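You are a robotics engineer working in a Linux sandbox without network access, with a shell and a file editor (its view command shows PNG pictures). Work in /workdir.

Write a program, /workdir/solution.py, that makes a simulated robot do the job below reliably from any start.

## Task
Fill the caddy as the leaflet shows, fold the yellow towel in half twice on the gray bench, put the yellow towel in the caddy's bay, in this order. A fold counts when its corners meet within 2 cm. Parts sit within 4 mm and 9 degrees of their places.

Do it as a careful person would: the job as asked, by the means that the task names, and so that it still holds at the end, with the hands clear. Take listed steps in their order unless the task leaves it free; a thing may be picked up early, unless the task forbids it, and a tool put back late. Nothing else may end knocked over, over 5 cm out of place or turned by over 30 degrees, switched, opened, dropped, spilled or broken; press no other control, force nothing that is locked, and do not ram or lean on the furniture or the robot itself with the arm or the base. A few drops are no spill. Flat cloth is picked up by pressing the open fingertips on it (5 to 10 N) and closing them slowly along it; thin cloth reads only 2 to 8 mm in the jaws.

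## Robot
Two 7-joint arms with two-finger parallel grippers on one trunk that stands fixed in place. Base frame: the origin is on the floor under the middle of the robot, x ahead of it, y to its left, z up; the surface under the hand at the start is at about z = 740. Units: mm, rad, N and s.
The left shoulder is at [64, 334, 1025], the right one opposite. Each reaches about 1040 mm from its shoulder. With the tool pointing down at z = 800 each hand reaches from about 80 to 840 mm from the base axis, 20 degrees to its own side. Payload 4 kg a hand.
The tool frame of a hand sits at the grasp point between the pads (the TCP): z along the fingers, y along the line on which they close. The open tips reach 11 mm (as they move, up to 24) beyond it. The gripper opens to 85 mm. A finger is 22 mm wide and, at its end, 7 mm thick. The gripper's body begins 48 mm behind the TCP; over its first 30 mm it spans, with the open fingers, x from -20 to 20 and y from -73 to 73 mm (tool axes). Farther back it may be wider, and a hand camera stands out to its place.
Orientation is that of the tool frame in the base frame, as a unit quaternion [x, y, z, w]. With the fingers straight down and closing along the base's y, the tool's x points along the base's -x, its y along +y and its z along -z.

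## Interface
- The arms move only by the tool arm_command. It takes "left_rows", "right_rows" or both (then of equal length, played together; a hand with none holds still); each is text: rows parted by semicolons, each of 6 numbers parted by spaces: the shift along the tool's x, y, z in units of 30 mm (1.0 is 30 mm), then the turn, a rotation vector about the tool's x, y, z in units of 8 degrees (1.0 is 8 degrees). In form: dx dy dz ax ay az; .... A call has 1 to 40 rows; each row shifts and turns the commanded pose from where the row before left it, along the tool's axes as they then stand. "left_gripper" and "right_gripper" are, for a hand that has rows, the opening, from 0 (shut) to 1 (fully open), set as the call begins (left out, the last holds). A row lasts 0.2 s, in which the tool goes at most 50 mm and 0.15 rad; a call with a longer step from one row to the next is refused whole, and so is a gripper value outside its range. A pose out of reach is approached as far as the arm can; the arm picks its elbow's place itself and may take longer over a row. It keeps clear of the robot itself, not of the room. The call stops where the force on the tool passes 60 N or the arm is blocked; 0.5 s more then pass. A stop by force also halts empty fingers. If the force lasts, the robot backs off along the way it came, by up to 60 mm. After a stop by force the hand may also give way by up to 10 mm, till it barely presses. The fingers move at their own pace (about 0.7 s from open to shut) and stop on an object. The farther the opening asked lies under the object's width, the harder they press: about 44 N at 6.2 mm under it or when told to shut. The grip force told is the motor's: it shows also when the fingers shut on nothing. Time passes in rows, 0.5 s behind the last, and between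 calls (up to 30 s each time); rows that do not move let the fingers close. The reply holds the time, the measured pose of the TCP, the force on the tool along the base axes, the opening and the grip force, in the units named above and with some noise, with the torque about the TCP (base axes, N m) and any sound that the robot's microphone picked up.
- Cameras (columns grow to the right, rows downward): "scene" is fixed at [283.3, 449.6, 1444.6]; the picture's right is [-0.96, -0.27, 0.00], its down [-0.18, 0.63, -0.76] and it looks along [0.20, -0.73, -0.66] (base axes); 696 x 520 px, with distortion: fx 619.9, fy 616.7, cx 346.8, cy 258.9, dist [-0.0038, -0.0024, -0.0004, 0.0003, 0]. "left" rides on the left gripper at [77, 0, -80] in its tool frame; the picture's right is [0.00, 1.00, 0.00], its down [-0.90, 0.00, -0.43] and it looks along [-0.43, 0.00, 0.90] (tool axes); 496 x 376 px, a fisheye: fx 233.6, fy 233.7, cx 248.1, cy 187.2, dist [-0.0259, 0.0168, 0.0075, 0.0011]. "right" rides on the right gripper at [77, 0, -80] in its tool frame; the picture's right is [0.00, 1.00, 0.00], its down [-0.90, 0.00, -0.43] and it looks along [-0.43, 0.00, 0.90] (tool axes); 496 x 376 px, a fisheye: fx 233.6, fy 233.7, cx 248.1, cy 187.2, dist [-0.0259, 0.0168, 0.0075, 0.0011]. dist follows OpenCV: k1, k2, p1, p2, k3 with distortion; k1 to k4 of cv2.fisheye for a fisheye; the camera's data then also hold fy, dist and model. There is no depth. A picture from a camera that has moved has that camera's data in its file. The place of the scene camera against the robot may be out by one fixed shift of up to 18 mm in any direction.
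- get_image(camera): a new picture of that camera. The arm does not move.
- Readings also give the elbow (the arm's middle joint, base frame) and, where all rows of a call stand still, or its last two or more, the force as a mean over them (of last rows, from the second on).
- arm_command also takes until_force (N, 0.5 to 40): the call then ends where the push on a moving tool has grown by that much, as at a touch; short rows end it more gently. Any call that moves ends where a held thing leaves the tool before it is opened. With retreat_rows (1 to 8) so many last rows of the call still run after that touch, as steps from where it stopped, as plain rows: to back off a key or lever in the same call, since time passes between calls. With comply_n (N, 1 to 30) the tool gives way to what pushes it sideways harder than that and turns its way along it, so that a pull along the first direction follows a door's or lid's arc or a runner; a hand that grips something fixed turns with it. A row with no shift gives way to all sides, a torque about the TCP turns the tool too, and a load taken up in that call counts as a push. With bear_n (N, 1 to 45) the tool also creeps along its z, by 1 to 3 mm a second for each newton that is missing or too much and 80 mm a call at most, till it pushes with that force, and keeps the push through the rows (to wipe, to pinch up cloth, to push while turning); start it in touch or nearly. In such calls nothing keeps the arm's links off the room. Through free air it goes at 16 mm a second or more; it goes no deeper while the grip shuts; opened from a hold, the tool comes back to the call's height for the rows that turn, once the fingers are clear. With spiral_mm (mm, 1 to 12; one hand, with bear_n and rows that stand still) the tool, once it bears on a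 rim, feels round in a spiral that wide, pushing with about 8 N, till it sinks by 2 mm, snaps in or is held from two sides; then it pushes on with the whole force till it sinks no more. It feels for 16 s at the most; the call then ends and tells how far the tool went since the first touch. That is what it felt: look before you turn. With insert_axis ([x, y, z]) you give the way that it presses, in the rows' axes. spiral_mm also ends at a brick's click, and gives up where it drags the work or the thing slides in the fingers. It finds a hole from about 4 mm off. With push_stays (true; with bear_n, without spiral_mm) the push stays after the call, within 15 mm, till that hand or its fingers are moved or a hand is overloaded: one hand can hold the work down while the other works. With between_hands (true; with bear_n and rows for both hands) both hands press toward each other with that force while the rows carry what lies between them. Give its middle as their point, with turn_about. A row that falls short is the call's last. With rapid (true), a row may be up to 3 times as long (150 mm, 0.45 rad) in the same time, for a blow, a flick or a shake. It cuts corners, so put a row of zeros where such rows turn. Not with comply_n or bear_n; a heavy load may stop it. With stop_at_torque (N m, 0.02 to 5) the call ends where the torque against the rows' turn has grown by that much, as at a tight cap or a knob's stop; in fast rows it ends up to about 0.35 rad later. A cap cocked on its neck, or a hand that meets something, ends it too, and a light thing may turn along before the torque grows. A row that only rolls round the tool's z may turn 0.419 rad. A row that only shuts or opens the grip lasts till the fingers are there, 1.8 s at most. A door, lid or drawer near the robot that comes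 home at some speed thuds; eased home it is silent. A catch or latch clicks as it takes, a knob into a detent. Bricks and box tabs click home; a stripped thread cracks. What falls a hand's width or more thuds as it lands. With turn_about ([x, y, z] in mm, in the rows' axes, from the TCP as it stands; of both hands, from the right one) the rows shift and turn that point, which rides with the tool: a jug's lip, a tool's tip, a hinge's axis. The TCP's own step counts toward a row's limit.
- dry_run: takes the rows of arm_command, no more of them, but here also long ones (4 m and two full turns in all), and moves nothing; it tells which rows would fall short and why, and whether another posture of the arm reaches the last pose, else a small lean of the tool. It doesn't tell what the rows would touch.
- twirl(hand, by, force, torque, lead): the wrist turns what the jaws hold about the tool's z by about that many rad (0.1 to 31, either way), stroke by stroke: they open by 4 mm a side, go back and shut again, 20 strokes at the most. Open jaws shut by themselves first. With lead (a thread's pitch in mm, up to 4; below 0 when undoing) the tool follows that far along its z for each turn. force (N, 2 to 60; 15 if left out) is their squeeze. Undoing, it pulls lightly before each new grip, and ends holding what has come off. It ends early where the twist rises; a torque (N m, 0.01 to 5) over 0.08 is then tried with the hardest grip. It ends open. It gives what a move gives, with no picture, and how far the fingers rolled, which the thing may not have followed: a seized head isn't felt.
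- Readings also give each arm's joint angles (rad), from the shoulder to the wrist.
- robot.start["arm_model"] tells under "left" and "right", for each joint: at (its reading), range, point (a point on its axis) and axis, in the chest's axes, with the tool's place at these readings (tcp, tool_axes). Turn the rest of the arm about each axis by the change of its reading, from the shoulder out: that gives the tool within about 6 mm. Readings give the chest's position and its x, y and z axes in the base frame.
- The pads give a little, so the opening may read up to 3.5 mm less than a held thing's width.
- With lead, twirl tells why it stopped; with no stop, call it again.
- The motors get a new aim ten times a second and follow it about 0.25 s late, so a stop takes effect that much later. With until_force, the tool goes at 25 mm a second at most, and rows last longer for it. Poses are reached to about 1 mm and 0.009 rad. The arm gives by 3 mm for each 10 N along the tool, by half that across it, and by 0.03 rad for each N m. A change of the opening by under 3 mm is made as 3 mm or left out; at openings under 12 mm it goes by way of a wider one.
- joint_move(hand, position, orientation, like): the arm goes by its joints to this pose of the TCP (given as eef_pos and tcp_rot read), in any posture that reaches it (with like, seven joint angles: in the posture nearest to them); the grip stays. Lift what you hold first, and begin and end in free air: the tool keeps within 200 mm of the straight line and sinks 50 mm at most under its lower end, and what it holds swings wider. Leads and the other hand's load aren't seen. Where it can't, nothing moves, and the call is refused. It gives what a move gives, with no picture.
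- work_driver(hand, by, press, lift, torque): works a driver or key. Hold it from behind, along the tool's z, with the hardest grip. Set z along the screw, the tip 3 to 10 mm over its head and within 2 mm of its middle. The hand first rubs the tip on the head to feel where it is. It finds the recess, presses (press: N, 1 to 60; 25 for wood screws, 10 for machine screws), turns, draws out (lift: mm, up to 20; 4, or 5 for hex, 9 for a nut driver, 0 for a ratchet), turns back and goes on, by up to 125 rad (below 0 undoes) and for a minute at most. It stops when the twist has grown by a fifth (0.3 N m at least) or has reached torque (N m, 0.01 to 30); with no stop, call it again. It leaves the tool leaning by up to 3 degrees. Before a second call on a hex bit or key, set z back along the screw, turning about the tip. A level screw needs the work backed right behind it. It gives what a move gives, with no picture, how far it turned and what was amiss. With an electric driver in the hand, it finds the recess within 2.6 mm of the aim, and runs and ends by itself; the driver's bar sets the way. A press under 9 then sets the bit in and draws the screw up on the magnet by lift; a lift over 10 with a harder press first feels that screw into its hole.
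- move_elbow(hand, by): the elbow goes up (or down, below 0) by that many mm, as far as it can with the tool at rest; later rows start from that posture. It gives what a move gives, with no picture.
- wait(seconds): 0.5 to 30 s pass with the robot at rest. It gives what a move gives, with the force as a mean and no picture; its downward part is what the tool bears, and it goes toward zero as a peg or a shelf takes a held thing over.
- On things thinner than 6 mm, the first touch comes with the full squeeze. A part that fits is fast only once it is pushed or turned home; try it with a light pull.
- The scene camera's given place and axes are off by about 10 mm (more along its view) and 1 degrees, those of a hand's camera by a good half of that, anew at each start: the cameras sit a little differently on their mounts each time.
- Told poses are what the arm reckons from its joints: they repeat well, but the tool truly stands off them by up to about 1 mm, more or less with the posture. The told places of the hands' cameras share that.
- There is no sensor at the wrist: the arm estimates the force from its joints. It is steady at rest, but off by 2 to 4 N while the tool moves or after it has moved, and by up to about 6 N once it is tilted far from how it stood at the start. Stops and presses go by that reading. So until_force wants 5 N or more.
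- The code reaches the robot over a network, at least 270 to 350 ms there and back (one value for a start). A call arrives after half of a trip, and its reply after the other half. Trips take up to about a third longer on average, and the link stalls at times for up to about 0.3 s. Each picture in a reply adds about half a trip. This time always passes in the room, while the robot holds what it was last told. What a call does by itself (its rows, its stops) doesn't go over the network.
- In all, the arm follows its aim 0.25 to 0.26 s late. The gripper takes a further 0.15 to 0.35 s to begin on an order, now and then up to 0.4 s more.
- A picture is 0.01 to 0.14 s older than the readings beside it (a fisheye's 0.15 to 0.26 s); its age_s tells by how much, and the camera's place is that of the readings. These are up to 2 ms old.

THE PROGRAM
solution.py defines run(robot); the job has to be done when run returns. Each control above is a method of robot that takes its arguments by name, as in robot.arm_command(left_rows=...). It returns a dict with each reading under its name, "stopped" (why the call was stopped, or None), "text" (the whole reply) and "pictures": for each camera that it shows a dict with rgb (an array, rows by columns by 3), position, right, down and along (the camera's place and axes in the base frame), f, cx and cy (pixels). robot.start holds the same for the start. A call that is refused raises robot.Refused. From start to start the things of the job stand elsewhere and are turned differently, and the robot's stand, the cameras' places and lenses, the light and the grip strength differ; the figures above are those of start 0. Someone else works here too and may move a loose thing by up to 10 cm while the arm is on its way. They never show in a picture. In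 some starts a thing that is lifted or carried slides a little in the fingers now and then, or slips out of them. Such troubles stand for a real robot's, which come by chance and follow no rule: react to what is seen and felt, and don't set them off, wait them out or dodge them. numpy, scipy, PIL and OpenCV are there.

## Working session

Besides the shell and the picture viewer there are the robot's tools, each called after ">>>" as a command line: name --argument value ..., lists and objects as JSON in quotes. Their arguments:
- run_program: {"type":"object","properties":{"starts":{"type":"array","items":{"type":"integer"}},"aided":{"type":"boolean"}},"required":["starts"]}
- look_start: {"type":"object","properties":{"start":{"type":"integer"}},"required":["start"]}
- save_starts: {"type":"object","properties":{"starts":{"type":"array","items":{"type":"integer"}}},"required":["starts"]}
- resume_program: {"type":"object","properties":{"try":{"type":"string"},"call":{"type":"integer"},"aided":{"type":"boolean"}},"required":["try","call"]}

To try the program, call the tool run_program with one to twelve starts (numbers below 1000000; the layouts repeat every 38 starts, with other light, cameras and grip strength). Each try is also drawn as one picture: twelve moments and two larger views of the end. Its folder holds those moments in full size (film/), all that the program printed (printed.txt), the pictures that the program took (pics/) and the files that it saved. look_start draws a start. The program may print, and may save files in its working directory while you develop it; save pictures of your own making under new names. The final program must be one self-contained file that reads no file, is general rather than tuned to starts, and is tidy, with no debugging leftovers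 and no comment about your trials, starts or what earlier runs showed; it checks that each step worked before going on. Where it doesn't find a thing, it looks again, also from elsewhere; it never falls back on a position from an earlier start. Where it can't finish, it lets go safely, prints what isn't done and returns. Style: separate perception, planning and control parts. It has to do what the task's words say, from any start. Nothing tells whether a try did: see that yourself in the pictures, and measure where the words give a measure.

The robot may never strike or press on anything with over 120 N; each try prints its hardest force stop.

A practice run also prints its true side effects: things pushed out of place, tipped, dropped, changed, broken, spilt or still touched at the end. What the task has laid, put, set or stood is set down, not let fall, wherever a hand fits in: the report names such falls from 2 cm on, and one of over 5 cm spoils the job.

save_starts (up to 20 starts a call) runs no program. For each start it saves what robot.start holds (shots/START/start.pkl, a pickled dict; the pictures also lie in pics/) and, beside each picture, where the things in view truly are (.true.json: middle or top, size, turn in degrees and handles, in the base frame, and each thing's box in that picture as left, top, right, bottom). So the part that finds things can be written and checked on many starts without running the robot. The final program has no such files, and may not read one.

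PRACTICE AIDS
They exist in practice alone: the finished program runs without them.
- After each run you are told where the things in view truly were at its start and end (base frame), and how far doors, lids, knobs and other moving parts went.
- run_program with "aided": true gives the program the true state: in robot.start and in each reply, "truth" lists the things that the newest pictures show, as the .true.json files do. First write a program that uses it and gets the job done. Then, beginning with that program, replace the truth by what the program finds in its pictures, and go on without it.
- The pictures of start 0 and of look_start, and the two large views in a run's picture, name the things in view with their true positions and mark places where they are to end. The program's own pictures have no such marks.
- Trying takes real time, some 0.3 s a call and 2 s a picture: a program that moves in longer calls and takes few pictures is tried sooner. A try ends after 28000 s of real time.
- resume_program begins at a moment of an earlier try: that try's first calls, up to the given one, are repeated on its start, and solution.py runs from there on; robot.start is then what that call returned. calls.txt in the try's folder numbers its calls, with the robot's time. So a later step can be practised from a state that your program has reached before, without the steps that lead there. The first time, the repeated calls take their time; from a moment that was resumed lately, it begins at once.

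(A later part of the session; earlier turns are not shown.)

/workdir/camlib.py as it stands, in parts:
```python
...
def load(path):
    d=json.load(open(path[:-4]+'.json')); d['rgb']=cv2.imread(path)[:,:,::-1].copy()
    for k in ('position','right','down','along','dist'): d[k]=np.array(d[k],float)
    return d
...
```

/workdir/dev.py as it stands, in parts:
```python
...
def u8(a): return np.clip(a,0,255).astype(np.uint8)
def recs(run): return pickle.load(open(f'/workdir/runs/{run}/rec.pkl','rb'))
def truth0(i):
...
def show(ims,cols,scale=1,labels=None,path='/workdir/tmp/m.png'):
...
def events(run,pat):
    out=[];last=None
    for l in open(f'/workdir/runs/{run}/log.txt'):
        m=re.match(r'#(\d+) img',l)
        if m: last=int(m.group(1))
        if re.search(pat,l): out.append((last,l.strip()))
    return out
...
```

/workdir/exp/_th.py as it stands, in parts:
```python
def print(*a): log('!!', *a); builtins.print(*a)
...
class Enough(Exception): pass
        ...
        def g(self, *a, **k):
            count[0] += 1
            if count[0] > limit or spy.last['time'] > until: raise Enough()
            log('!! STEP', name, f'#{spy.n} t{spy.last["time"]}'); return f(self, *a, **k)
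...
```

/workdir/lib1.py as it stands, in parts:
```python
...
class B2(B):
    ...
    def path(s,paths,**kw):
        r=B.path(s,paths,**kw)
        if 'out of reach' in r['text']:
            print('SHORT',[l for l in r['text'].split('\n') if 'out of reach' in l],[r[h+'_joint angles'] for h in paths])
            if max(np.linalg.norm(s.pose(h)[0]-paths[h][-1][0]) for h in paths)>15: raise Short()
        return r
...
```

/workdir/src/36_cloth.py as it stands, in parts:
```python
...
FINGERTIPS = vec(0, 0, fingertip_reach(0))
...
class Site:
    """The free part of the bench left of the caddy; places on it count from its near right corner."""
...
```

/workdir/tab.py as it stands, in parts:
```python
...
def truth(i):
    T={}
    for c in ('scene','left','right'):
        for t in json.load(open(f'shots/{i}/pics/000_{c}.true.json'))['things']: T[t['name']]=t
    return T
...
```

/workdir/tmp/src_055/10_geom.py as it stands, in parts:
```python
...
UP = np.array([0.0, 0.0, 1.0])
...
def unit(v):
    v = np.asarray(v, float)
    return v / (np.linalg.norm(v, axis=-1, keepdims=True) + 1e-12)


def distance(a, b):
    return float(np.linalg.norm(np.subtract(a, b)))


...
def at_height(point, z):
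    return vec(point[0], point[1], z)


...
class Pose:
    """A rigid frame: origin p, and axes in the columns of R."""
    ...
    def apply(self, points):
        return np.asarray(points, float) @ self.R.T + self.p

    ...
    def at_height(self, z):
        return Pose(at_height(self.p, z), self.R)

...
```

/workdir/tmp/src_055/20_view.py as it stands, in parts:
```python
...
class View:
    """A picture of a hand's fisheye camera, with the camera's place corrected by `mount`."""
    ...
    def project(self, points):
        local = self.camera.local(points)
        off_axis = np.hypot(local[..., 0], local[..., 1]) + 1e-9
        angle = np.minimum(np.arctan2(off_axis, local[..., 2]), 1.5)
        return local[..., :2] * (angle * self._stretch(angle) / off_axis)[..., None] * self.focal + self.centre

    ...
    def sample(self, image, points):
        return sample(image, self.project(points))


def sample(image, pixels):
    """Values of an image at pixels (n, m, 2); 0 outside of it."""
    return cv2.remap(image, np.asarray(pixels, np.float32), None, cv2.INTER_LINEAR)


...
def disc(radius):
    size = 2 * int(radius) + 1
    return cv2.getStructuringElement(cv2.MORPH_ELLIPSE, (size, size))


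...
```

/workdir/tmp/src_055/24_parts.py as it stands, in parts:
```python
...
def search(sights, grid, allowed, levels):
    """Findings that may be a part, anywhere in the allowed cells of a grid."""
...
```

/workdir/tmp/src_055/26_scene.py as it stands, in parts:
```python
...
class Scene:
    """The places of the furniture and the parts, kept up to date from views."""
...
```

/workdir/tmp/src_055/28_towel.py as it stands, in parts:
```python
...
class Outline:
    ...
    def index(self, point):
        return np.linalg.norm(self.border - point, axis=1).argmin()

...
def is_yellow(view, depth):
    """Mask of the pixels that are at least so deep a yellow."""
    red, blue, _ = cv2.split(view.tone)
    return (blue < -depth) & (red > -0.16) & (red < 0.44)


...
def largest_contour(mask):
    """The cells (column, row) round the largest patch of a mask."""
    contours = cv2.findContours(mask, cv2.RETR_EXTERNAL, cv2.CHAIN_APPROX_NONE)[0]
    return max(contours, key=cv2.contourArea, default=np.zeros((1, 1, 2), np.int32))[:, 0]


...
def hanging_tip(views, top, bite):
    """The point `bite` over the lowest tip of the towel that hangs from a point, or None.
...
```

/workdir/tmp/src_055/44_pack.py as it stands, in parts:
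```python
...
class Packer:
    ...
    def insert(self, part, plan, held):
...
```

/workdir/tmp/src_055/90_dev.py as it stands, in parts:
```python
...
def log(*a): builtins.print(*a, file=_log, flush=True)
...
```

```bash
cd /workdir; cat tmp/hull.py; cat > tmp/perr.py <<'EOF'
import sys; sys.path.insert(0,'/workdir')
from dev import *
import dev
for run in sorted(glob.glob('runs/05[346]*')):
    r=run[5:]; d=pickle.load(open(run+'/scene.pkl','rb')) if os.path.exists(run+'/scene.pkl') else None
    if d is None: continue
    sc=Scene(d['bench'],*[Pose(*f) for f in d['frames']]); S=Site(sc); T={t['n']:t for t in pickle.load(open(run+'/trace.pkl','rb'))}
    L=open(run+'/log.txt').read().split('\n'); step=None
    for l in L:
        if 'STEP' in l: step=l.split()[2]
        m=re.search(r'pinched#(\d+)',l)
        if m:
            n=int(m.group(1))+1
            if n not in T: continue
            P={h:Pose(T[n][h][0],Rotation.from_quat(T[n][h][1]).as_matrix()) for h in ('left','right')}
            tips={h:P[h].apply(FINGERTIPS) for h in P}
            P0={h:Pose(T[n-1][h][0],Rotation.from_quat(T[n-1][h][1]).as_matrix()).apply(FINGERTIPS) for h in P}
            print(r,step,[ (h,(tips[h]-S.corner).round(1),(P[h].R[:,2]).round(3).tolist()) for h in P], 'dist',round(distance(*P0.values()),1),round(distance(*tips.values()),1))
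EOF
python3 tmp/perr.py
```

```text
import sys; sys.path.insert(0,'/workdir')
from dev import *
import time
for run in sys.argv[1:]:
    m=pickle.load(open(f'runs/{run}/scene.pkl','rb'))['mount']; V=views(run); R={r['n']:r['reading'] for r in recs(run)}
    V=[v for v in V if abs(v.tool.R[2,2])<0.6]
    k=0; n=2 if run.startswith('037') else 3
    for k in range(0,len(V)-n+1,n):
        vs=V[k:k+n]; o='left' if vs[0].side=='right' else 'right'; g=R[vs[0].n]
        for v in vs:
            if v.side=='right': v.set_mount(m)
        top=Pose(g[o+'_eef_pos'],Rotation.from_quat(g[o+'_tcp_rot']).as_matrix()).apply(FINGERTIPS)
        t0=time.time(); t=hanging_tip(vs,top,18); C=np.array(vs[-1].truth['yellow towel']['own_corners']); c=C[C[:,2].argmin()]
        print(run,vs[0].side,vs[0].n,(c-top).round(),None if t is None else (t-c).round(),f'{time.time()-t0:.2f}')
056_start41 fold_sheet [('left', array([220.6, 362.9, 179.3]), [-0.203, 0.372, -0.906]), ('right', array([-12.2, 238.3, 178.5]), [-0.202, 0.37, -0.907])] dist 262.9 264.0
056_start41 fold_strip [('left', array([-49.7, 166.8, 166.1]), [-0.426, -0.044, -0.904]), ('right', array([-49.6,  45.1, 163. ]), [-0.427, 0.133, -0.894])] dist 114.2 121.8
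056_start51 fold_sheet [('left', array([235.9, 357.2, 167.5]), [-0.202, 0.374, -0.905]), ('right', array([-15.9, 222.9, 165. ]), [-0.199, 0.369, -0.908])] dist 285.1 285.4
056_start51 fold_strip [('left', array([-59.9, 161.6, 176. ]), [-0.421, -0.042, -0.906]), ('right', array([-60.4,  49.8, 172.9]), [-0.422, 0.133, -0.897])] dist 105.4 111.9
056_start59 fold_sheet [('left', array([221.2, 363.1, 180.1]), [-0.202, 0.372, -0.906]), ('right', array([-14.1, 237.5, 179. ]), [-0.199, 0.373, -0.906])] dist 266.2 266.7
056_start59 fold_strip [('left', array([-49.9, 166.6, 166.2]), [-0.426, -0.05, -0.903]), ('right', array([-49.4,  46.1, 161.8]), [-0.429, 0.14, -0.893])] dist 116.0 120.6
```

```bash
cd /workdir; tail -22 runs/056_start48/log.txt | cut -c1-260; grep -n "#11[7-9] \|#12[0-9] \|#13[0-3] " runs/056_start41/log.txt | cut -c1-280; python3 -c "
import json; d=json.load(open('runs/056_start48/pics/000_scene.json')); print(d['position'])"; ls runs/056_start48/film
```

```text
  #207 arm_c t459.2 r1359 r[651.2  99.7 788.1] F[1.1 1.3 2.8] w3.2/36 q[ 0.   0.6 -0.   1.2  0.2]  
  #208 arm_c t461.1 r1365 r[651.6  99.7 788.6] F[0.9 1.3 2.4] w60.0/0 q[ 0.   0.6 -0.   1.2  0.2] {'right_gripper': 0.71} 
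  #209 arm_c t463.3 r1369 r[647.8  97.5 882.8] F[ 0.  -0.8 -0.2] w60.0/0 q[ 0.   0.5 -0.   1.4  0.1]  
  #210 arm_c t465.6 r1371 r[ 552.4   61.8 1047.9] F[ 0.3 -0.1  1.7] w84.7/0 q[-0.1  0.8 -0.   1.5  0.7] {'right_gripper': 1.0} 
#211 img right
!!   look#211 area 0.33 cut 0 flaws [147,96] C [[321,163,1],[240,112,26],[70,204,3],[116,116,1]]
!! STEP open_out #211 t465.6
  #212 arm_c t470.2 r1377 r[ 493.5 -256.8 1064.1] F[1.5 1.5 0.9] w84.7/0 q[ 0.3  1.4 -0.1  1.4 -0.4]  
  #213 arm_c t473.0 r1380 l[475.  156.3 861.8] F[ 1.8  0.1 -0.2] w40.0/0 q[-0.6  1.8  0.4  0.9 -1.3] {'left_gripper': 0.47} 
  #214 arm_c t474.2 r1381 l[475.1 156.5 814.6] F[2.  0.5 1.3] w40.0/0 q[-0.5  1.8  0.5  0.8 -1.4] {'left_gripper': 0.47} 
  #215 arm_c t477.0 r1384 l[475.4 156.9 770.1] F[1.7 0.7 1.9] w40.0/0 q[-0.5  1.8  0.5  0.7 -1.4] {'until_force': 10} 
  #216 arm_c t479.1 r1390 l[475.7 156.5 763.7] F[1.  0.4 4.2] w40.0/0 q[-0.5  1.8  0.5  0.6 -1.4] {'bear_n': 7} 
  #217 arm_c t485.1 r1412 l[476.  156.7 765.1] F[1.1 0.9 7.1] w1.7/6 q[-0.4  1.8  0.5  0.6 -1.4] {'bear_n': 7, 'left_gripper': 0.0} 
  #218 arm_c t487.1 r1422 l[476.  156.7 765.8] F[ 1.7 -0.1  1. ] w5.2/0 q[-0.5  1.8  0.5  0.7 -1.4] {'left_gripper': 0.05} 
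  #219 arm_c t488.6 r1427 l[475.8 156.7 765.3] F[1.7 0.  6.2] w1.2/36 q[-0.4  1.8  0.5  0.6 -1.4] {'left_gripper': 0.0} 
!!   pinch l w1.2 at[82,183] corner 4
  #220 arm_c t491.0 r1439 l[ 474.2  155.7 1002.2] F[ 1.5 -0.1  0.2] w0.0/27 q[-0.8  1.5  0.3  1.3 -0.9]  stopped in row 8 (left hand): the force on the tool passed its limit at 60 
!! towel: the hands did not get it to its place: stopped in row 8 (left hand): the force on the tool passed its limit at 60 N (the readings are from after the stop); the commanded pose is now the measured one
  #221 arm_c t492.8 r1443 l[ 474.1  155.7 1001.9] F[ 1.5 -0.1  0.4] w60.0/0 q[-0.8  1.5  0.3  1.3 -0.9] {'left_gripper': 0.71} 
  #222 arm_c t495.1 r1445 l[ 473.8  155.6 1096.4] F[0.7 0.  0. ] w60.0/0 q[-0.8  1.3  0.3  1.5 -0.8]  
  #223 arm_c t497.7 r1446 l[ 513.7  474.5 1013. ] F[2.2 0.5 0.3] w60.0/0 q[-0.5  1.4  0.2  1.3 -0.9]  
!! FAILED 
140:#117 img right
141:!!   panel#117 f1 m0.60 [538,209] 28 L [292.8 293.9] W [154.8 156.1] stray [4,3,3,3] blunt [5,6,1,4] C [[146,73,5],[-143,77,5],[-148,73,2],[147,74,2]] [4,7]
142:!! STEP fold_strip #117 t307.6
143:  #118 arm_c t313.3 r821 r[571.9 146.1 861.8] F[2.2 0.2 0.8] w42.9/0 q[ 0.1  0.6 -0.3  1.4 -1.7] {'right_gripper': 0.49} 
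144:  #119 arm_c t316.2 r824 l[513.6 254.9 862. ] F[ 0.2 -1.   1.1] w42.5/0 q[ 0.3  1.8 -0.3  0.8 -2. ] {'left_gripper': 0.49} 
145:  #120 arm_c t317.5 r827 l[513.4 255.5 815.1] F[ 1.5 -0.3  0.8] w42.5/0 q[ 0.3  1.8 -0.3  0.7 -1.9] r[571.9 146.  815.2] F[2.1 0.2 1.2] w42.9/0 q[ 0.1  0.7 -0.3  1.3 -1.7] {'left_gripper': 0.49, 'right_gripper': 0.49} 
146:  #121 arm_c t320.4 r830 l[513.2 256.1 769.8] F[ 0.3 -0.5  1.6] w42.5/0 q[ 0.3  1.8 -0.4  0.6 -1.9] r[571.9 145.6 770.2] F[ 1.6 -0.6  0.5] w42.9/0 q[ 0.1  0.7 -0.3  1.2 -1.7] {'until_force': 18} 
147:  #122 arm_c t323.0 r843 l[515.2 256.1 764.3] F[-0.5  1.4 15.7] w43.3/3 q[ 0.3  1.8 -0.4  0.6 -1.9] r[573.6 148.5 764.1] F[ 0.8 -3.1 13.9] w42.2/2 q[ 0.1  0.7 -0.3  1.2 -1.7] {'bear_n': 15} 
148:  #123 arm_c t329.1 r879 l[517.8 255.1 766.2] F[ 1.8 -1.4 14.7] w3.0/7 q[ 0.3  1.8 -0.4  0.6 -1.9] r[572.8 150.5 766. ] F[-1.3 -3.1 15. ] w5.5/6 q[ 0.1  0.7 -0.3  1.2 -1.7] {'bear_n': 15, 'left_gripper': 0.0, 'right_gripper': 0.0} 
149:  #124 arm_c t331.3 r889 l[517.9 255.3 766.7] F[-0.3 -0.9  2.8] w5.2/0 q[ 0.3  1.8 -0.4  0.6 -1.9] r[573.  150.6 766.2] F[ 0.4 -1.   0.9] w4.8/2 q[ 0.1  0.7 -0.3  1.2 -1.7] {'left_gripper': 0.05, 'right_gripper': 0.05} 
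150:  #125 arm_c t332.9 r897 l[517.4 254.9 766.1] F[ 0.7 -0.3 18.6] w1.9/37 q[ 0.3  1.8 -0.4  0.6 -1.9] r[572.9 150.3 765.9] F[-0.2 -1.2 14.4] w3.3/37 q[ 0.1  0.7 -0.3  1.2 -1.7] {'left_gripper': 0.0, 'right_gripper': 0.0} 
151:  #126 arm_c t334.5 r908 l[515.8 254.9 766.3] F[ 3.7 -2.   7.4] w1.9/37 q[ 0.3  1.8 -0.4  0.6 -1.9] {'bear_n': 7} 
152:  #127 arm_c t336.2 r919 l[513.6 254.7 764.3] F[0.3 0.1 4. ] w42.2/0 q[ 0.3  1.8 -0.4  0.6 -1.9] {'bear_n': 7, 'left_gripper': 0.49} 
153:!!   smoothed#127 [42.2] 290 [[51,183,3],[-185,48,3],[-192,33,2],[54,186,0]]
154:  #128 arm_c t338.0 r928 l[512.9 256.1 813.7] F[-0.4 -0.8  1. ] w44.8/0 q[ 0.3  1.8 -0.3  0.7 -1.9] {'left_gripper': 0.52} 
155:  #129 arm_c t340.9 r945 l[512.6 256.1 768.7] F[-1.   1.5  2.3] w44.8/0 q[ 0.3  1.8 -0.4  0.6 -1.9] {'until_force': 18} 
156:  #130 arm_c t342.9 r956 l[514.7 255.7 764.5] F[-1.1  2.2 13.5] w44.8/2 q[ 0.3  1.8 -0.4  0.6 -1.8] {'bear_n': 15} 
157:  #131 arm_c t349.0 r989 l[515.5 254.2 766.3] F[-1.6 -1.9 15.8] w4.8/5 q[ 0.3  1.8 -0.4  0.6 -1.8] {'bear_n': 15, 'left_gripper': 0.0} 
158:  #132 arm_c t351.2 r1000 l[516.  254.3 766.7] F[ 0.1 -2.8  3.9] w2.2/26 q[ 0.3  1.8 -0.4  0.6 -1.9] {'left_gripper': 0.05} 
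159:  #133 arm_c t352.8 r1010 l[515.7 254.2 766.3] F[-1.4 -2.  16.3] w2.2/37 q[ 0.3  1.8 -0.4  0.6 -1.8] {'left_gripper': 0.0} 
161:!!     pinched#133 w2.2/3.3 [[129,84,5],[-132,81,4],[-145,72,4],[132,85,2]]
[154.5, 396.0, 1889.2]
00_0s.png
01_27s.png
02_55s.png
03_76s.png
04_99s.png
05_133s.png
06_166s.png
07_213s.png
08_269s.png
09_323s.png
10_405s.png
11_498s.png
```

```bash
cd /workdir; cat > tmp/hset.py <<'EOF'
import sys; sys.path.insert(0,'/workdir')
from dev import *
D=[]
for run in sorted(os.listdir('runs')):
    if run[:3]<'038' or not os.path.exists(f'runs/{run}/scene.pkl') or not os.path.exists(f'runs/{run}/rec.pkl'): continue
    ev=events(run,'!!   tip')
    if not ev: continue
    m=pickle.load(open(f'runs/{run}/scene.pkl','rb'))['mount']
    try: V=views(run)
    except Exception as e: print(run,e); continue
    R={r['n']:r['reading'] for r in recs(run)}; ns=[v.n for v in V]
    for n,l in ev:
        k=ns.index(n); vs=V[k-2:k+1]
        if len({v.side for v in vs})>1 or any(abs(v.tool.R[2,2])>0.6 for v in vs): continue
        o='left' if vs[0].side=='right' else 'right'; g=R[vs[0].n]
        top=Pose(g[o+'_eef_pos'],Rotation.from_quat(g[o+'_tcp_rot']).as_matrix()).apply(FINGERTIPS)
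        C=np.array(vs[-1].truth['yellow towel']['own_corners'],float) if 'yellow towel' in vs[-1].truth else None
        if C is None: continue
        D.append(dict(run=run,n=n,side=vs[0].side,top=top,C=C,mount=m if vs[0].side=='right' else np.zeros(6),
           views=[dict(pic=dict(rgb=u8(v.rgb),f=v.focal[0],fy=v.focal[1],cx=v.centre[0],cy=v.centre[1],dist=v.dist,position=v.told.p,right=v.told.R[:,0],down=v.told.R[:,1],along=v.told.R[:,2]),p=v.tool.p,R=v.tool.R,w=v.opening) for v in vs]))
pickle.dump(D,open('tmp/hset.pkl','wb')); print(len(D))
EOF
python3 tmp/hset.py
cat > tmp/hev.py <<'EOF'
import sys; sys.path.insert(0,'/workdir')
from dev import *
import time
D=pickle.load(open('/workdir/tmp/hset.pkl','rb'))
def mk(d): return [View(v['pic'],d['mount'],Pose(v['p'],v['R']),v['w']) for v in d['views']]
def ev(f,only=None,quiet=False):
    E=[]; t0=time.time()
    for i,d in enumerate(D):
        if only is not None and i not in only: continue
        vs=mk(d); t=f(vs,d['top'],19); C=d['C']; c=C[C[:,2].argmin()]; ah=unit(at_height(vs[2].tool.R[:,2],0)); F=np.array([ah,np.cross(UP,ah),UP])
        e=F@(t-c-19*UP) if t is not None else np.full(3,999.); E.append(e)
        if not quiet and (np.abs(e)>(14,22,10)).any(): print(i,d['run'],d['side'][0],d['n'],'low',(c-d['top']).round(),'z',np.sort(C[:,2]-d['top'][2]).round()[:3],'err',e.round())
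    E=np.array(E); print(len(E),'bad',(np.abs(E)>(14,22,10)).any(1).sum(),'vbad',(np.abs(E)>(22,35,16)).any(1).sum(),'med',np.median(E,0),'mad',np.median(np.abs(E),0),f'{(time.time()-t0)/len(E):.2f}s'); return E
if __name__=='__main__': ev(hanging_tip)
EOF
python3 tmp/hev.py
```

```text
170
0 038_start20 l 33 low [ -21.   47. -389.] z [-389. -277. -253.] err [25. -5. -3.]
2 038_start20 l 82 low [ -39.   41. -377.] z [-377. -260. -238.] err [ 20. -11.   0.]
4 038_start21 l 33 low [   9.   57. -381.] z [-381. -272. -242.] err [22.  5. 25.]
6 038_start21 l 55 low [ -21.   39. -344.] z [-344. -250. -169.] err [-15. -13.  10.]
11 038_start7 r 109 low [ -22.  -73. -328.] z [-328. -252. -231.] err [35. 26. -9.]
19 044_start7 l 43 low [  48.    7. -320.] z [-320. -293. -143.] err [-11. -12.  15.]
20 044_start7 r 54 low [ -24.  -18. -278.] z [-278. -231. -143.] err [-16.   1.   4.]
21 044_start7 l 65 low [  51.   39. -297.] z [-297. -245. -122.] err [-67. -68.  29.]
25 045_start13 r 236 low [  50.  -16. -243.] z [-243. -201. -127.] err [-98.  47.   5.]
26 045_start13 r 245 low [  50.  -15. -243.] z [-243. -201. -127.] err [-94.  47.   8.]
27 045_start13 r 282 low [  37.   57. -335.] z [-335. -244. -206.] err [-22.   4.  -2.]
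28 045_start13 l 293 low [ -31.   53. -314.] z [-314. -266. -159.] err [24.  7. -6.]
29 045_start13 l 331 low [ -23.   61. -367.] z [-367. -277. -204.] err [34.  3. -6.]
30 045_start13 r 342 low [  -5.  -32. -330.] z [-330. -225. -207.] err [-16.  -2.   4.]
31 045_start13 l 378 low [ -22.   73. -368.] z [-368. -284. -207.] err [55.  5. -8.]
32 045_start13 l 389 low [ -21.   64. -375.] z [-375. -284. -209.] err [28.  3. -4.]
34 045_start13 l 434 low [  30.   73. -358.] z [-358. -272. -196.] err [21. -7. -3.]
35 045_start13 r 445 low [  -6.  -39. -313.] z [-313. -212. -210.] err [-20.  -8.  -0.]
36 045_start13 l 481 low [  45.   46. -370.] z [-370. -286. -202.] err [ 13. -15.  11.]
39 045_start13 r 541 low [   2.  -66. -293.] z [-293. -223. -195.] err [-33.   4.  -8.]
41 045_start13 r 588 low [  10.  -39. -307.] z [-307. -220. -200.] err [-16.  -9.  -0.]
45 045_start3 r 256 low [  25.  -65. -316.] z [-316. -262. -199.] err [-19.   3.   2.]
46 045_start3 r 340 low [ -41.  -19. -333.] z [-333. -298. -138.] err [ 13. -13.  10.]
47 045_start3 l 351 low [  30.   29. -337.] z [-337. -212. -179.] err [-23. -24.  17.]
48 045_start3 r 434 low [   3.   -3. -311.] z [-311. -214. -208.] err [-19.   1.   4.]
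50 045_start3 r 474 low [ -27.   -3. -279.] z [-279. -219.  -67.] err [-17.  -0.   7.]
51 045_start3 l 485 low [  25.   23. -212.] z [-212. -209.  -52.] err [-50. -48. -38.]
53 045_start3 l 533 low [ -44.  -54. -391.] z [-391. -267. -226.] err [ 33.  -5. -10.]
55 046_start13 l 46 low [  46.   24. -316.] z [-316. -297. -148.] err [30. -6. -1.]
58 046_start22 l 155 low [  23.   48. -385.] z [-385. -283. -245.] err [  8. -21. -18.]
64 047_start13 l 47 low [ -17.   49. -353.] z [-353. -228. -221.] err [16. -3. -3.]
67 047_start29 l 16 low [ -53.   -5. -371.] z [-371. -258. -244.] err [20. 13. 43.]
68 047_start29 r 28 low [  34.  -71. -281.] z [-281. -226. -165.] err [-14.  25.   3.]
72 047_start3 r 165 low [ -31.  -38. -230.] z [-230. -222.  -98.] err [-46. -27. -26.]
73 047_start3 r 175 low [ -77.   23. -240.] z [-240. -235. -104.] err [-113.  -83.  -22.]
74 047_start3 r 185 low [ -16.  -43. -231.] z [-231. -225. -101.] err [-37.  -7. -25.]
79 048_start10 r 60 low [  10.  -74. -337.] z [-337. -221. -207.] err [19. -3.  3.]
83 048_start10 l 163 low [  -0.   51. -393.] z [-393. -297. -210.] err [16. -2. -7.]
86 048_start20 l 33 low [ -35.   -8. -386.] z [-386. -271. -252.] err [ -5. -13.  13.]
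88 048_start20 l 143 low [  38.   37. -319.] z [-319. -317. -116.] err [  8. -23.   6.]
89 048_start20 r 155 low [ -35.   62. -222.] z [-222. -207.  -22.] err [-116.  -47.  -31.]
91 048_start20 r 179 low [   2.   63. -198.] z [-198. -193.  -15.] err [-115.   -4.  -44.]
92 048_start20 l 191 low [ -10.   39. -213.] z [-213. -213.  -73.] err [-25.  27. -11.]
93 048_start20 l 215 low [  -5.   46. -231.] z [-231. -213. -142.] err [-19. -35.  -1.]
94 048_start20 l 225 low [ -17.   36. -233.] z [-233. -215. -142.] err [-18. -22.   0.]
95 048_start20 r 237 low [  59.   -7. -249.] z [-249. -192.  -19.] err [-65.  54. -16.]
96 048_start20 l 249 low [ -24.   13. -288.] z [-288. -227. -169.] err [10. -7. 11.]
97 048_start20 r 261 low [  41.  -14. -237.] z [-237. -141.  -29.] err [-54.  37. -14.]
102 048_start21 l 36 low [ -28.   38. -371.] z [-371. -271. -238.] err [15. -5.  7.]
110 048_start33 l 46 low [   9.   40. -309.] z [-309. -237. -183.] err [ 0. -4. 10.]
111 048_start33 r 58 low [  -9.  -51. -271.] z [-271. -249. -159.] err [  6.  14. -25.]
118 054_start39 r 52 low [ -37.    7. -227.] z [-227. -225. -204.] err [-82. -56. -38.]
119 054_start39 r 62 low [ -28.   25. -228.] z [-228. -226. -205.] err [-98. -48. -34.]
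121 054_start39 l 178 low [ -26.  -18. -239.] z [-239. -207.  -11.] err [-100.   38.  -29.]
122 054_start39 r 190 low [  13.   27. -297.] z [-297. -284. -104.] err [-18.  16.   2.]
123 054_start39 l 202 low [  33.  -30. -217.] z [-217. -192.  -17.] err [-107.   -3.  -27.]
124 054_start39 r 214 low [  12.  -16. -267.] z [-267. -248.  -43.] err [-31.  23.  -2.]
125 054_start39 l 228 low [ -27.   -7. -364.] z [-364. -243. -197.] err [17.  4. 18.]
127 054_start42 r 45 low [ -88.   -8. -328.] z [-328. -234. -215.] err [ -8. -37.   6.]
128 054_start42 l 131 low [ -52.    4. -125.] z [-125.  -66.  -48.] err [-87.  90. -86.]
129 054_start42 l 138 low [ -52.  -14. -133.] z [-133.  -74.  -50.] err [-97.  91. -72.]
130 054_start42 l 145 low [ -46.   26. -138.] z [-138.  -75.  -51.] err [-55.  81. -79.]
131 054_start42 l 166 low [  54.  -23. -368.] z [-368. -249. -232.] err [-16.  -5.   1.]
136 054_start54 l 33 low [   2.   94. -230.] z [-230. -155. -153.] err [ -2.   4. -17.]
137 054_start54 l 43 low [ -35.   76. -237.] z [-237. -155. -152.] err [ -0.  -5. -13.]
138 054_start54 r 55 low [  37.   45. -356.] z [-356. -238. -216.] err [28. 18. -3.]
139 056_start41 l 48 low [ -42.  -44. -313.] z [-313. -237. -173.] err [16. -7.  2.]
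142 056_start41 r 172 low [  24. -101. -288.] z [-288. -229. -216.] err [ 17.  22. -23.]
143 056_start41 l 184 low [  21.   80. -307.] z [-307. -224. -167.] err [ 16. -11.   2.]
144 056_start48 l 49 low [  54.  -11. -338.] z [-338. -239. -160.] err [ 31. -15.  -3.]
145 056_start48 r 63 low [  -4.  -48. -350.] z [-350. -221. -214.] err [125. -47. -25.]
146 056_start48 r 73 low [ -41.  -35. -357.] z [-357. -228. -223.] err [136. -23. -18.]
147 056_start48 r 83 low [  -2.  -46. -356.] z [-356. -224. -214.] err [122. -46. -19.]
149 056_start48 r 120 low [ -61.    2. -363.] z [-363. -250. -195.] err [114. -21. -11.]
150 056_start48 r 130 low [ -45.   28. -365.] z [-365. -250. -195.] err [76.  7. -9.]
151 056_start48 r 140 low [ -60.  -10. -361.] z [-361. -250. -197.] err [121. -15. -13.]
152 056_start48 l 180 low [  52.   48. -270.] z [-270. -260.  -60.] err [-69. -56. -14.]
153 056_start48 l 190 low [  26.   64. -271.] z [-271. -260.  -59.] err [-45. -43. -13.]
154 056_start48 l 200 low [  68.   25. -270.] z [-270. -259.  -58.] err [-72. -56. -11.]
157 056_start51 l 157 low [  -9.   15. -339.] z [-339. -323. -156.] err [21. -9.  5.]
158 056_start51 r 169 low [  38.   17. -237.] z [-237. -192.  -19.] err [-93.  22. -19.]
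160 056_start51 r 193 low [ -28.  -54. -359.] z [-359. -249. -224.] err [161. -23. -17.]
161 056_start51 r 203 low [   3.  -53. -372.] z [-372. -263. -224.] err [156. -41.  -9.]
162 056_start51 r 213 low [  -9.  -47. -364.] z [-364. -251. -226.] err [144.  -8. -13.]
165 056_start59 l 139 low [  26.   53. -273.] z [-273. -272. -122.] err [-45. -37.  -5.]
166 056_start59 l 149 low [   7.   56. -274.] z [-274. -273. -122.] err [-28. -24.  -7.]
167 056_start59 r 161 low [   6.   51. -194.] z [-194. -171.  -15.] err [-103.  -24.  -41.]
168 056_start59 l 173 low [  21.   59. -221.] z [-221. -220.  -55.] err [ -6. -12. -20.]
170 bad 88 vbad 58 med [-0.3 -3.4  0.6] mad [11.7  8.2  4.7] 0.21s
```

```bash
cd /workdir; cat > tmp/hsee.py <<'EOF'
from hev import *
def see(idx,f=hanging_tip,sil=silhouette,cols=6,scale=0.85):
    ims=[];L=[]
    for i in idx:
        d=D[i]; vs=mk(d); t=f(vs,d['top'],19)
        for v in vs:
            im=u8(v.rgb).copy()
            if sil:
                cs=cv2.findContours(np.uint8(sil(v)),cv2.RETR_LIST,cv2.CHAIN_APPROX_NONE)[0]; cv2.drawContours(im,cs,-1,(255,0,255),1)
            for c in d['C']: cv2.circle(im,tuple(v.project(c).round().astype(int).tolist()),4,(0,0,255),1)
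            if t is not None: cv2.drawMarker(im,tuple(v.project(t).round().astype(int).tolist()),(0,255,0),0,10,1)
            c=int(np.clip(v.project(d['top']-300*UP)[0],150,346))
            ims.append(im[:260,c-150:c+150][::-1,::-1]); L.append(i)
    show(ims,cols,scale,L)
if __name__=='__main__': see(eval(sys.argv[1]))
EOF
cd tmp; python3 hsee.py "[4,21,25,31,67,73,89,118,121,144,145,158]"
```

```text
(no output)
```

View /workdir/tmp/m.png

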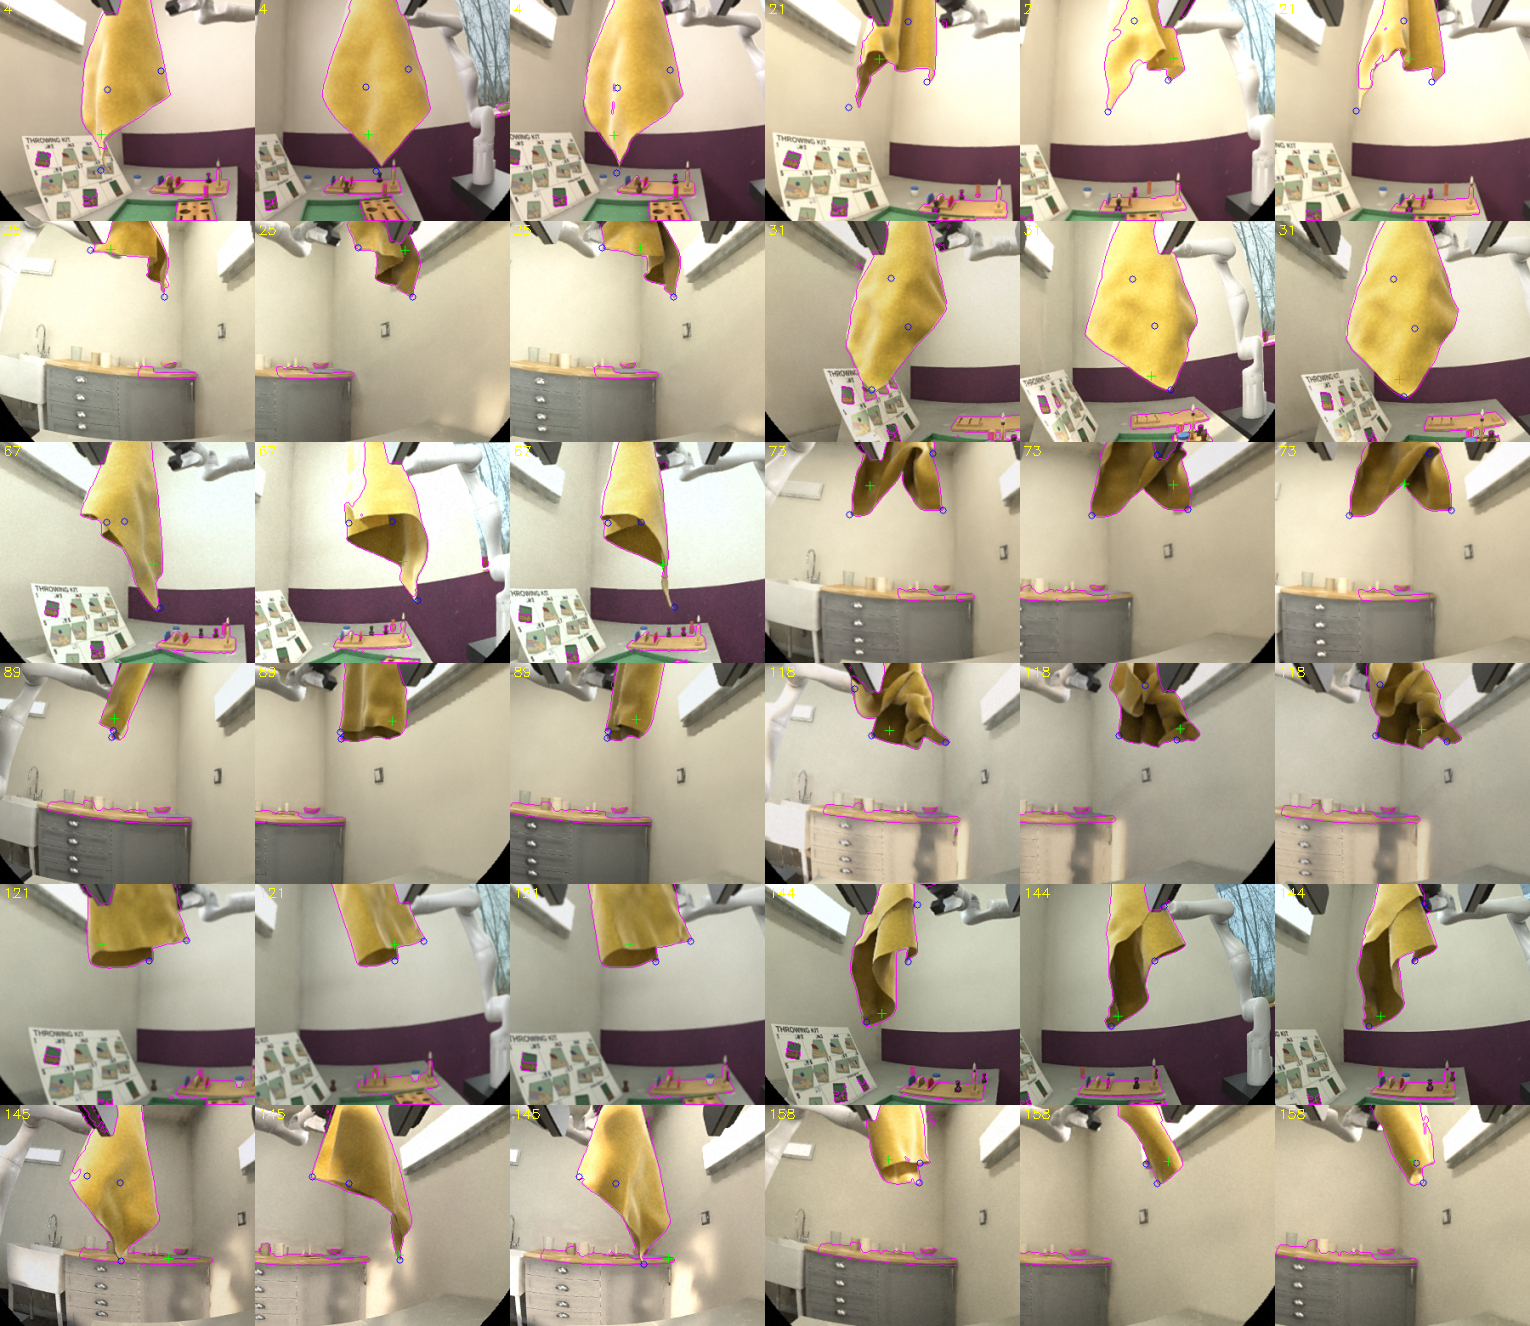

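```bash
cd /workdir/tmp; cat > hc.py <<'EOF'
from hev import *
ims=[];L=[]
for i,k in [(145,0),(149,0),(160,0),(160,2),(11,0),(138,0),(21,0),(21,2),(67,2),(4,0),(31,0),(58,0)]:
    d=D[i]; v=mk(d)[k]; C=d['C']; c=v.project(C[C[:,2].argmin()]).round().astype(int)
    r,b,l=cv2.split(v.tone); cr=lambda a: cv2.resize(cv2.getRectSubPix(np.float32(a),(80,60),(float(c[0]),float(c[1])))[::-1,::-1],None,fx=3,fy=3,interpolation=cv2.INTER_NEAREST)
    ims+=[cr(v.rgb),cr(128-b*200),cr(128+(-b-2*r)*300)]; L+=[i,'','']
show(ims,6,1,L)
EOF
python3 hc.py
```

```text
(no output)
```

View /workdir/tmp/m.png

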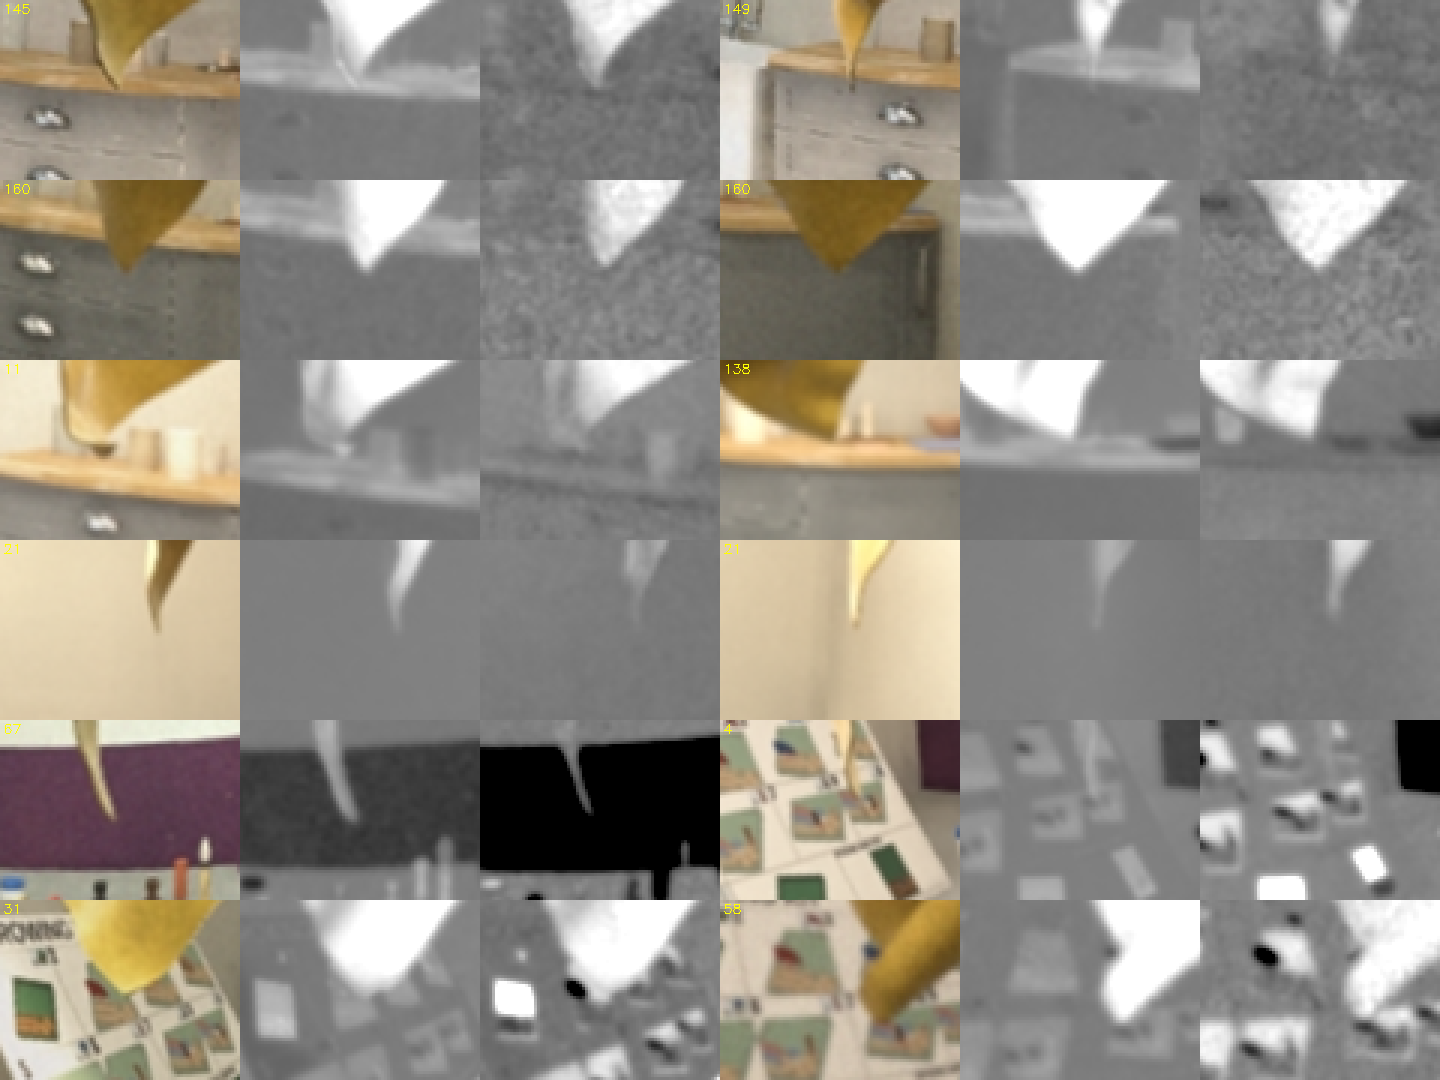

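```bash
cd /workdir/tmp; cat > h2.py <<'EOF'
from hev import *
PAR=dict(K=200,sig=6,dil=2,thin=0.07,h=0.08,mode=0,near=20)
def sil(view):
    red, blue, light = cv2.split(view.tone)
    sure = np.uint8(is_yellow(view, 0.2) & (blue + 2 * red < -PAR['h']) & (red>-0.08))
    thin = cv2.morphologyEx(-blue, cv2.MORPH_TOPHAT, np.ones((1, 21), np.uint8)) > PAR['thin']
    either = np.uint8((sure | (thin & is_yellow(view, 0.03) & (red>-0.08) & (cv2.dilate(sure, disc(PAR['near'])) > 0))) * view.clear)
    mask=np.zeros_like(either); cv2.fillPoly(mask,[largest_contour(cv2.morphologyEx(either,cv2.MORPH_CLOSE,disc(2)))],1)
    return mask
def tipf(views, top, bite):
    points = top + np.moveaxis(np.mgrid[-128:129:4, -128:129:4, -420:-130:3], 0, -1).reshape(-1, 3)
    sharp=[]
    masks=[sil(v) for v in views]
    def at(view,im,points): 
        n=len(points); P=np.resize(points,(-(-n//1000)*1000,3)).reshape(-1,1000,3); return view.sample(np.float32(im),P).ravel()[:n]
    for view,mask in zip(views,masks):
        points=points[at(view,(cv2.dilate(mask,disc(PAR['dil']))>0)|(view.clear==0),points)>0.5]
        if len(points)<300: return None
    S=np.array([at(view,np.clip(1-2*cv2.GaussianBlur(np.float32((mask>0)|(view.clear==0)),(0,0),PAR['sig']),0,1),points) for view,mask in zip(views,masks)])
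    s=[S.mean(0),S.min(0),S.prod(0)**(1/3),(S.mean(0)+S.min(0))/2][PAR['mode']]
    tip=points[(PAR['K']*s-points[:,2]).argmax()]
    if not bite: return tip
    d=np.linalg.norm(points-tip,axis=1)
    return tip+bite*unit(points[d<26].mean(0)-tip+2*UP)
VS={}
def ev2(f,quiet=True):
    E=[]
    for i,d in enumerate(D):
        if i not in VS: VS[i]=mk(d)
        vs=VS[i]; C=d['C']
        if C[:,2].min()-d['top'][2]>-190: continue
        t=f(vs,d['top'],0); low=C[C[:,2]<C[:,2].min()+25]
        ah=unit(at_height(vs[2].tool.R[:,2],0)); F=np.array([ah,np.cross(UP,ah),UP])
        e=np.full(3,999.) if t is None else F@(t-low[np.linalg.norm(low-t,axis=1).argmin()]); E.append(e)
        if not quiet and (np.abs(e)>(16,22,13)).any(): print(i,d['run'],d['side'][0],d['n'],'z',np.sort(C[:,2]-d['top'][2]).round()[:3],'err',e.round())
    E=np.array(E); print(PAR,len(E),'bad',(np.abs(E)>(16,22,13)).any(1).sum(),'vbad',(np.abs(E)>(28,35,22)).any(1).sum(),'med',np.median(E,0),'mad',np.median(np.abs(E),0),flush=True); return E
if __name__=='__main__':
    ev2(lambda v,t,b: hanging_tip(v,t,0.01))
    for K,mode in ((0,0),(100,0),(200,0),(100,1),(100,3),(200,3)):
        PAR.update(K=K,mode=mode); ev2(tipf)
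EOF
time python3 h2.py
```

```text
{'K': 200, 'sig': 6, 'dil': 2, 'thin': 0.07, 'h': 0.08, 'mode': 0, 'near': 20} 167 bad 66 vbad 46 med [-0.4 -2.2  2.4] mad [11.   5.5  5.2]
{'K': 0, 'sig': 6, 'dil': 2, 'thin': 0.07, 'h': 0.08, 'mode': 0, 'near': 20} 167 bad 71 vbad 45 med [-6.2 -1.4 -0.9] mad [12.3  5.1  3.7]
{'K': 100, 'sig': 6, 'dil': 2, 'thin': 0.07, 'h': 0.08, 'mode': 0, 'near': 20} 167 bad 48 vbad 29 med [-1.2 -1.1 -0.3] mad [8.8 3.6 3.2]
{'K': 200, 'sig': 6, 'dil': 2, 'thin': 0.07, 'h': 0.08, 'mode': 0, 'near': 20} 167 bad 48 vbad 26 med [-1.  -1.1 -0. ] mad [8.5 3.4 3.2]
{'K': 100, 'sig': 6, 'dil': 2, 'thin': 0.07, 'h': 0.08, 'mode': 1, 'near': 20} 167 bad 51 vbad 28 med [-0.8 -0.2 -0.1] mad [8.8 4.  3.2]
{'K': 100, 'sig': 6, 'dil': 2, 'thin': 0.07, 'h': 0.08, 'mode': 3, 'near': 20} 167 bad 52 vbad 30 med [-0.7 -0.8 -0.2] mad [8.5 3.8 3.3]
{'K': 200, 'sig': 6, 'dil': 2, 'thin': 0.07, 'h': 0.08, 'mode': 3, 'near': 20} 167 bad 52 vbad 27 med [-1.  -0.4 -0.1] mad [7.9 3.7 3.2]
real	1m49.131s
user	1m40.851s
sys	0m11.257s
```

```bash
cd /workdir/tmp; cat > h3.py <<'EOF'
from h2 import *
from hsee import see
PAR.update(K=150,mode=0); ev2(tipf,False)
EOF
time python3 h3.py; nproc
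```

```text
0 038_start20 l 33 z [-389. -277. -253.] err [ 47. -20.  -7.]
6 038_start21 l 55 z [-344. -250. -169.] err [-27.  -5.   8.]
7 038_start21 r 93 z [-332. -258. -182.] err [20. -2. -1.]
19 044_start7 l 43 z [-320. -293. -143.] err [ -3. -87.  29.]
21 044_start7 l 65 z [-297. -245. -122.] err [19. -4.  3.]
27 045_start13 r 282 z [-335. -244. -206.] err [-31.   1.  -4.]
28 045_start13 l 293 z [-314. -266. -159.] err [ 32. -10.  -7.]
29 045_start13 l 331 z [-367. -277. -204.] err [ 36. -10.  -8.]
31 045_start13 l 378 z [-368. -284. -207.] err [ 37.  -8. -10.]
35 045_start13 r 445 z [-313. -212. -210.] err [  2. -43.  10.]
36 045_start13 l 481 z [-370. -286. -202.] err [32.  7. 13.]
37 045_start13 r 492 z [-325. -212. -203.] err [ 6. 43. 16.]
38 045_start13 l 530 z [-355. -216. -185.] err [17. -6. -2.]
39 045_start13 r 541 z [-293. -223. -195.] err [ -3. -28.  -7.]
40 045_start13 l 577 z [-356. -257. -205.] err [19. -2. -4.]
44 045_start3 l 245 z [-381. -283. -211.] err [-16.  -1.  -3.]
45 045_start3 r 256 z [-316. -262. -199.] err [28. -8.  1.]
47 045_start3 l 351 z [-337. -212. -179.] err [-27. -11.  16.]
50 045_start3 r 474 z [-279. -219.  -67.] err [-18.   0.   6.]
51 045_start3 l 485 z [-212. -209.  -52.] err [-54.  48. -43.]
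62 046_start3 l 46 z [-320. -215. -204.] err [-20.  -4.  -1.]
67 047_start29 l 16 z [-371. -258. -244.] err [21.  3.  8.]
76 047_start3 l 233 z [-372. -284. -207.] err [-51.  17.   6.]
83 048_start10 l 163 z [-393. -297. -210.] err [-24.  10.   3.]
91 048_start20 r 179 z [-198. -193.  -15.] err [-45.   9. -26.]
92 048_start20 l 191 z [-213. -213.  -73.] err [-78. -14. -36.]
93 048_start20 l 215 z [-231. -213. -142.] err [-49. -15. -24.]
94 048_start20 l 225 z [-233. -215. -142.] err [-59.  -9. -31.]
96 048_start20 l 249 z [-288. -227. -169.] err [-112.   13.   39.]
111 048_start33 r 58 z [-271. -249. -159.] err [ 17.  -5. -23.]
112 048_start33 l 99 z [-350. -252. -215.] err [-23.   4.   2.]
118 054_start39 r 52 z [-227. -225. -204.] err [-51.  -6. -15.]
119 054_start39 r 62 z [-228. -226. -205.] err [  8.  47. -17.]
121 054_start39 l 178 z [-239. -207.  -11.] err [-83.  54. -28.]
125 054_start39 l 228 z [-364. -243. -197.] err [30. 16. 37.]
127 054_start42 r 45 z [-328. -234. -215.] err [  3. -57.  31.]
136 054_start54 l 33 z [-230. -155. -153.] err [-40. -33. -19.]
137 054_start54 l 43 z [-237. -155. -152.] err [-45.  16. -12.]
138 054_start54 r 55 z [-356. -238. -216.] err [-25.  -2.   5.]
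139 056_start41 l 48 z [-313. -237. -173.] err [ 17. -11.   1.]
142 056_start41 r 172 z [-288. -229. -216.] err [ 29.   4. -24.]
149 056_start48 r 120 z [-363. -250. -195.] err [26.  6.  3.]
150 056_start48 r 130 z [-365. -250. -195.] err [103.   1.   5.]
159 056_start51 l 181 z [-260. -229.  -85.] err [-76.   1.  11.]
163 056_start59 l 33 z [-387. -276. -244.] err [-30.   0.   3.]
167 056_start59 r 161 z [-194. -171.  -15.] err [-55. -37. -25.]
168 056_start59 l 173 z [-221. -220.  -55.] err [-24.  16. -20.]
{'K': 150, 'sig': 6, 'dil': 2, 'thin': 0.07, 'h': 0.08, 'mode': 0, 'near': 20} 167 bad 47 vbad 29 med [-1.2 -1.1 -0.1] mad [7.9 3.4 3.2]
2
real	0m32.316s
user	0m29.505s
sys	0m3.366s
```

```bash
cd /workdir/tmp; cat > h4.py <<'EOF'
from h2 import *
from hsee import see
R={}
for i,d in enumerate(D):
    rs=R.setdefault(d['run'],recs(d['run'])); k=[r['n'] for r in rs].index(d['n'])
    Cs=[np.array([t for t in r['truth'] if t['name']=='yellow towel'][0]['own_corners'],float) for r in rs[k-2:k+1] if any(t['name']=='yellow towel' for t in r['truth'])]
    j=Cs[-1][:,2].argmin(); d['sw']=max(distance(a[j],b[j]) for a in Cs for b in Cs); d['ts']=[r['reading']['time'] for r in rs[k-2:k+1]]
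print([(i,round(d['sw'])) for i,d in enumerate(D) if d['sw']>6]); print(D[100]['ts'])
PAR.update(K=150,mode=0)
see([0,19,29,35,37,76,96,125,127,150,159,163],lambda v,t,b:tipf(v,t,0),sil)
EOF
python3 h4.py
```

```text
[(0, 7), (3, 13), (6, 16), (10, 13), (12, 6), (21, 11), (22, 8), (23, 8), (27, 9), (30, 16), (39, 22), (41, 11), (45, 12), (47, 10), (52, 10), (54, 6), (60, 6), (64, 6), (75, 7), (83, 11), (84, 8), (106, 10), (125, 24), (127, 21), (131, 10), (138, 12), (142, 11), (146, 10), (147, 73), (149, 12), (150, 18), (151, 18), (161, 42), (162, 45), (163, 9)]
[688.0, 690.6, 692.7]
```

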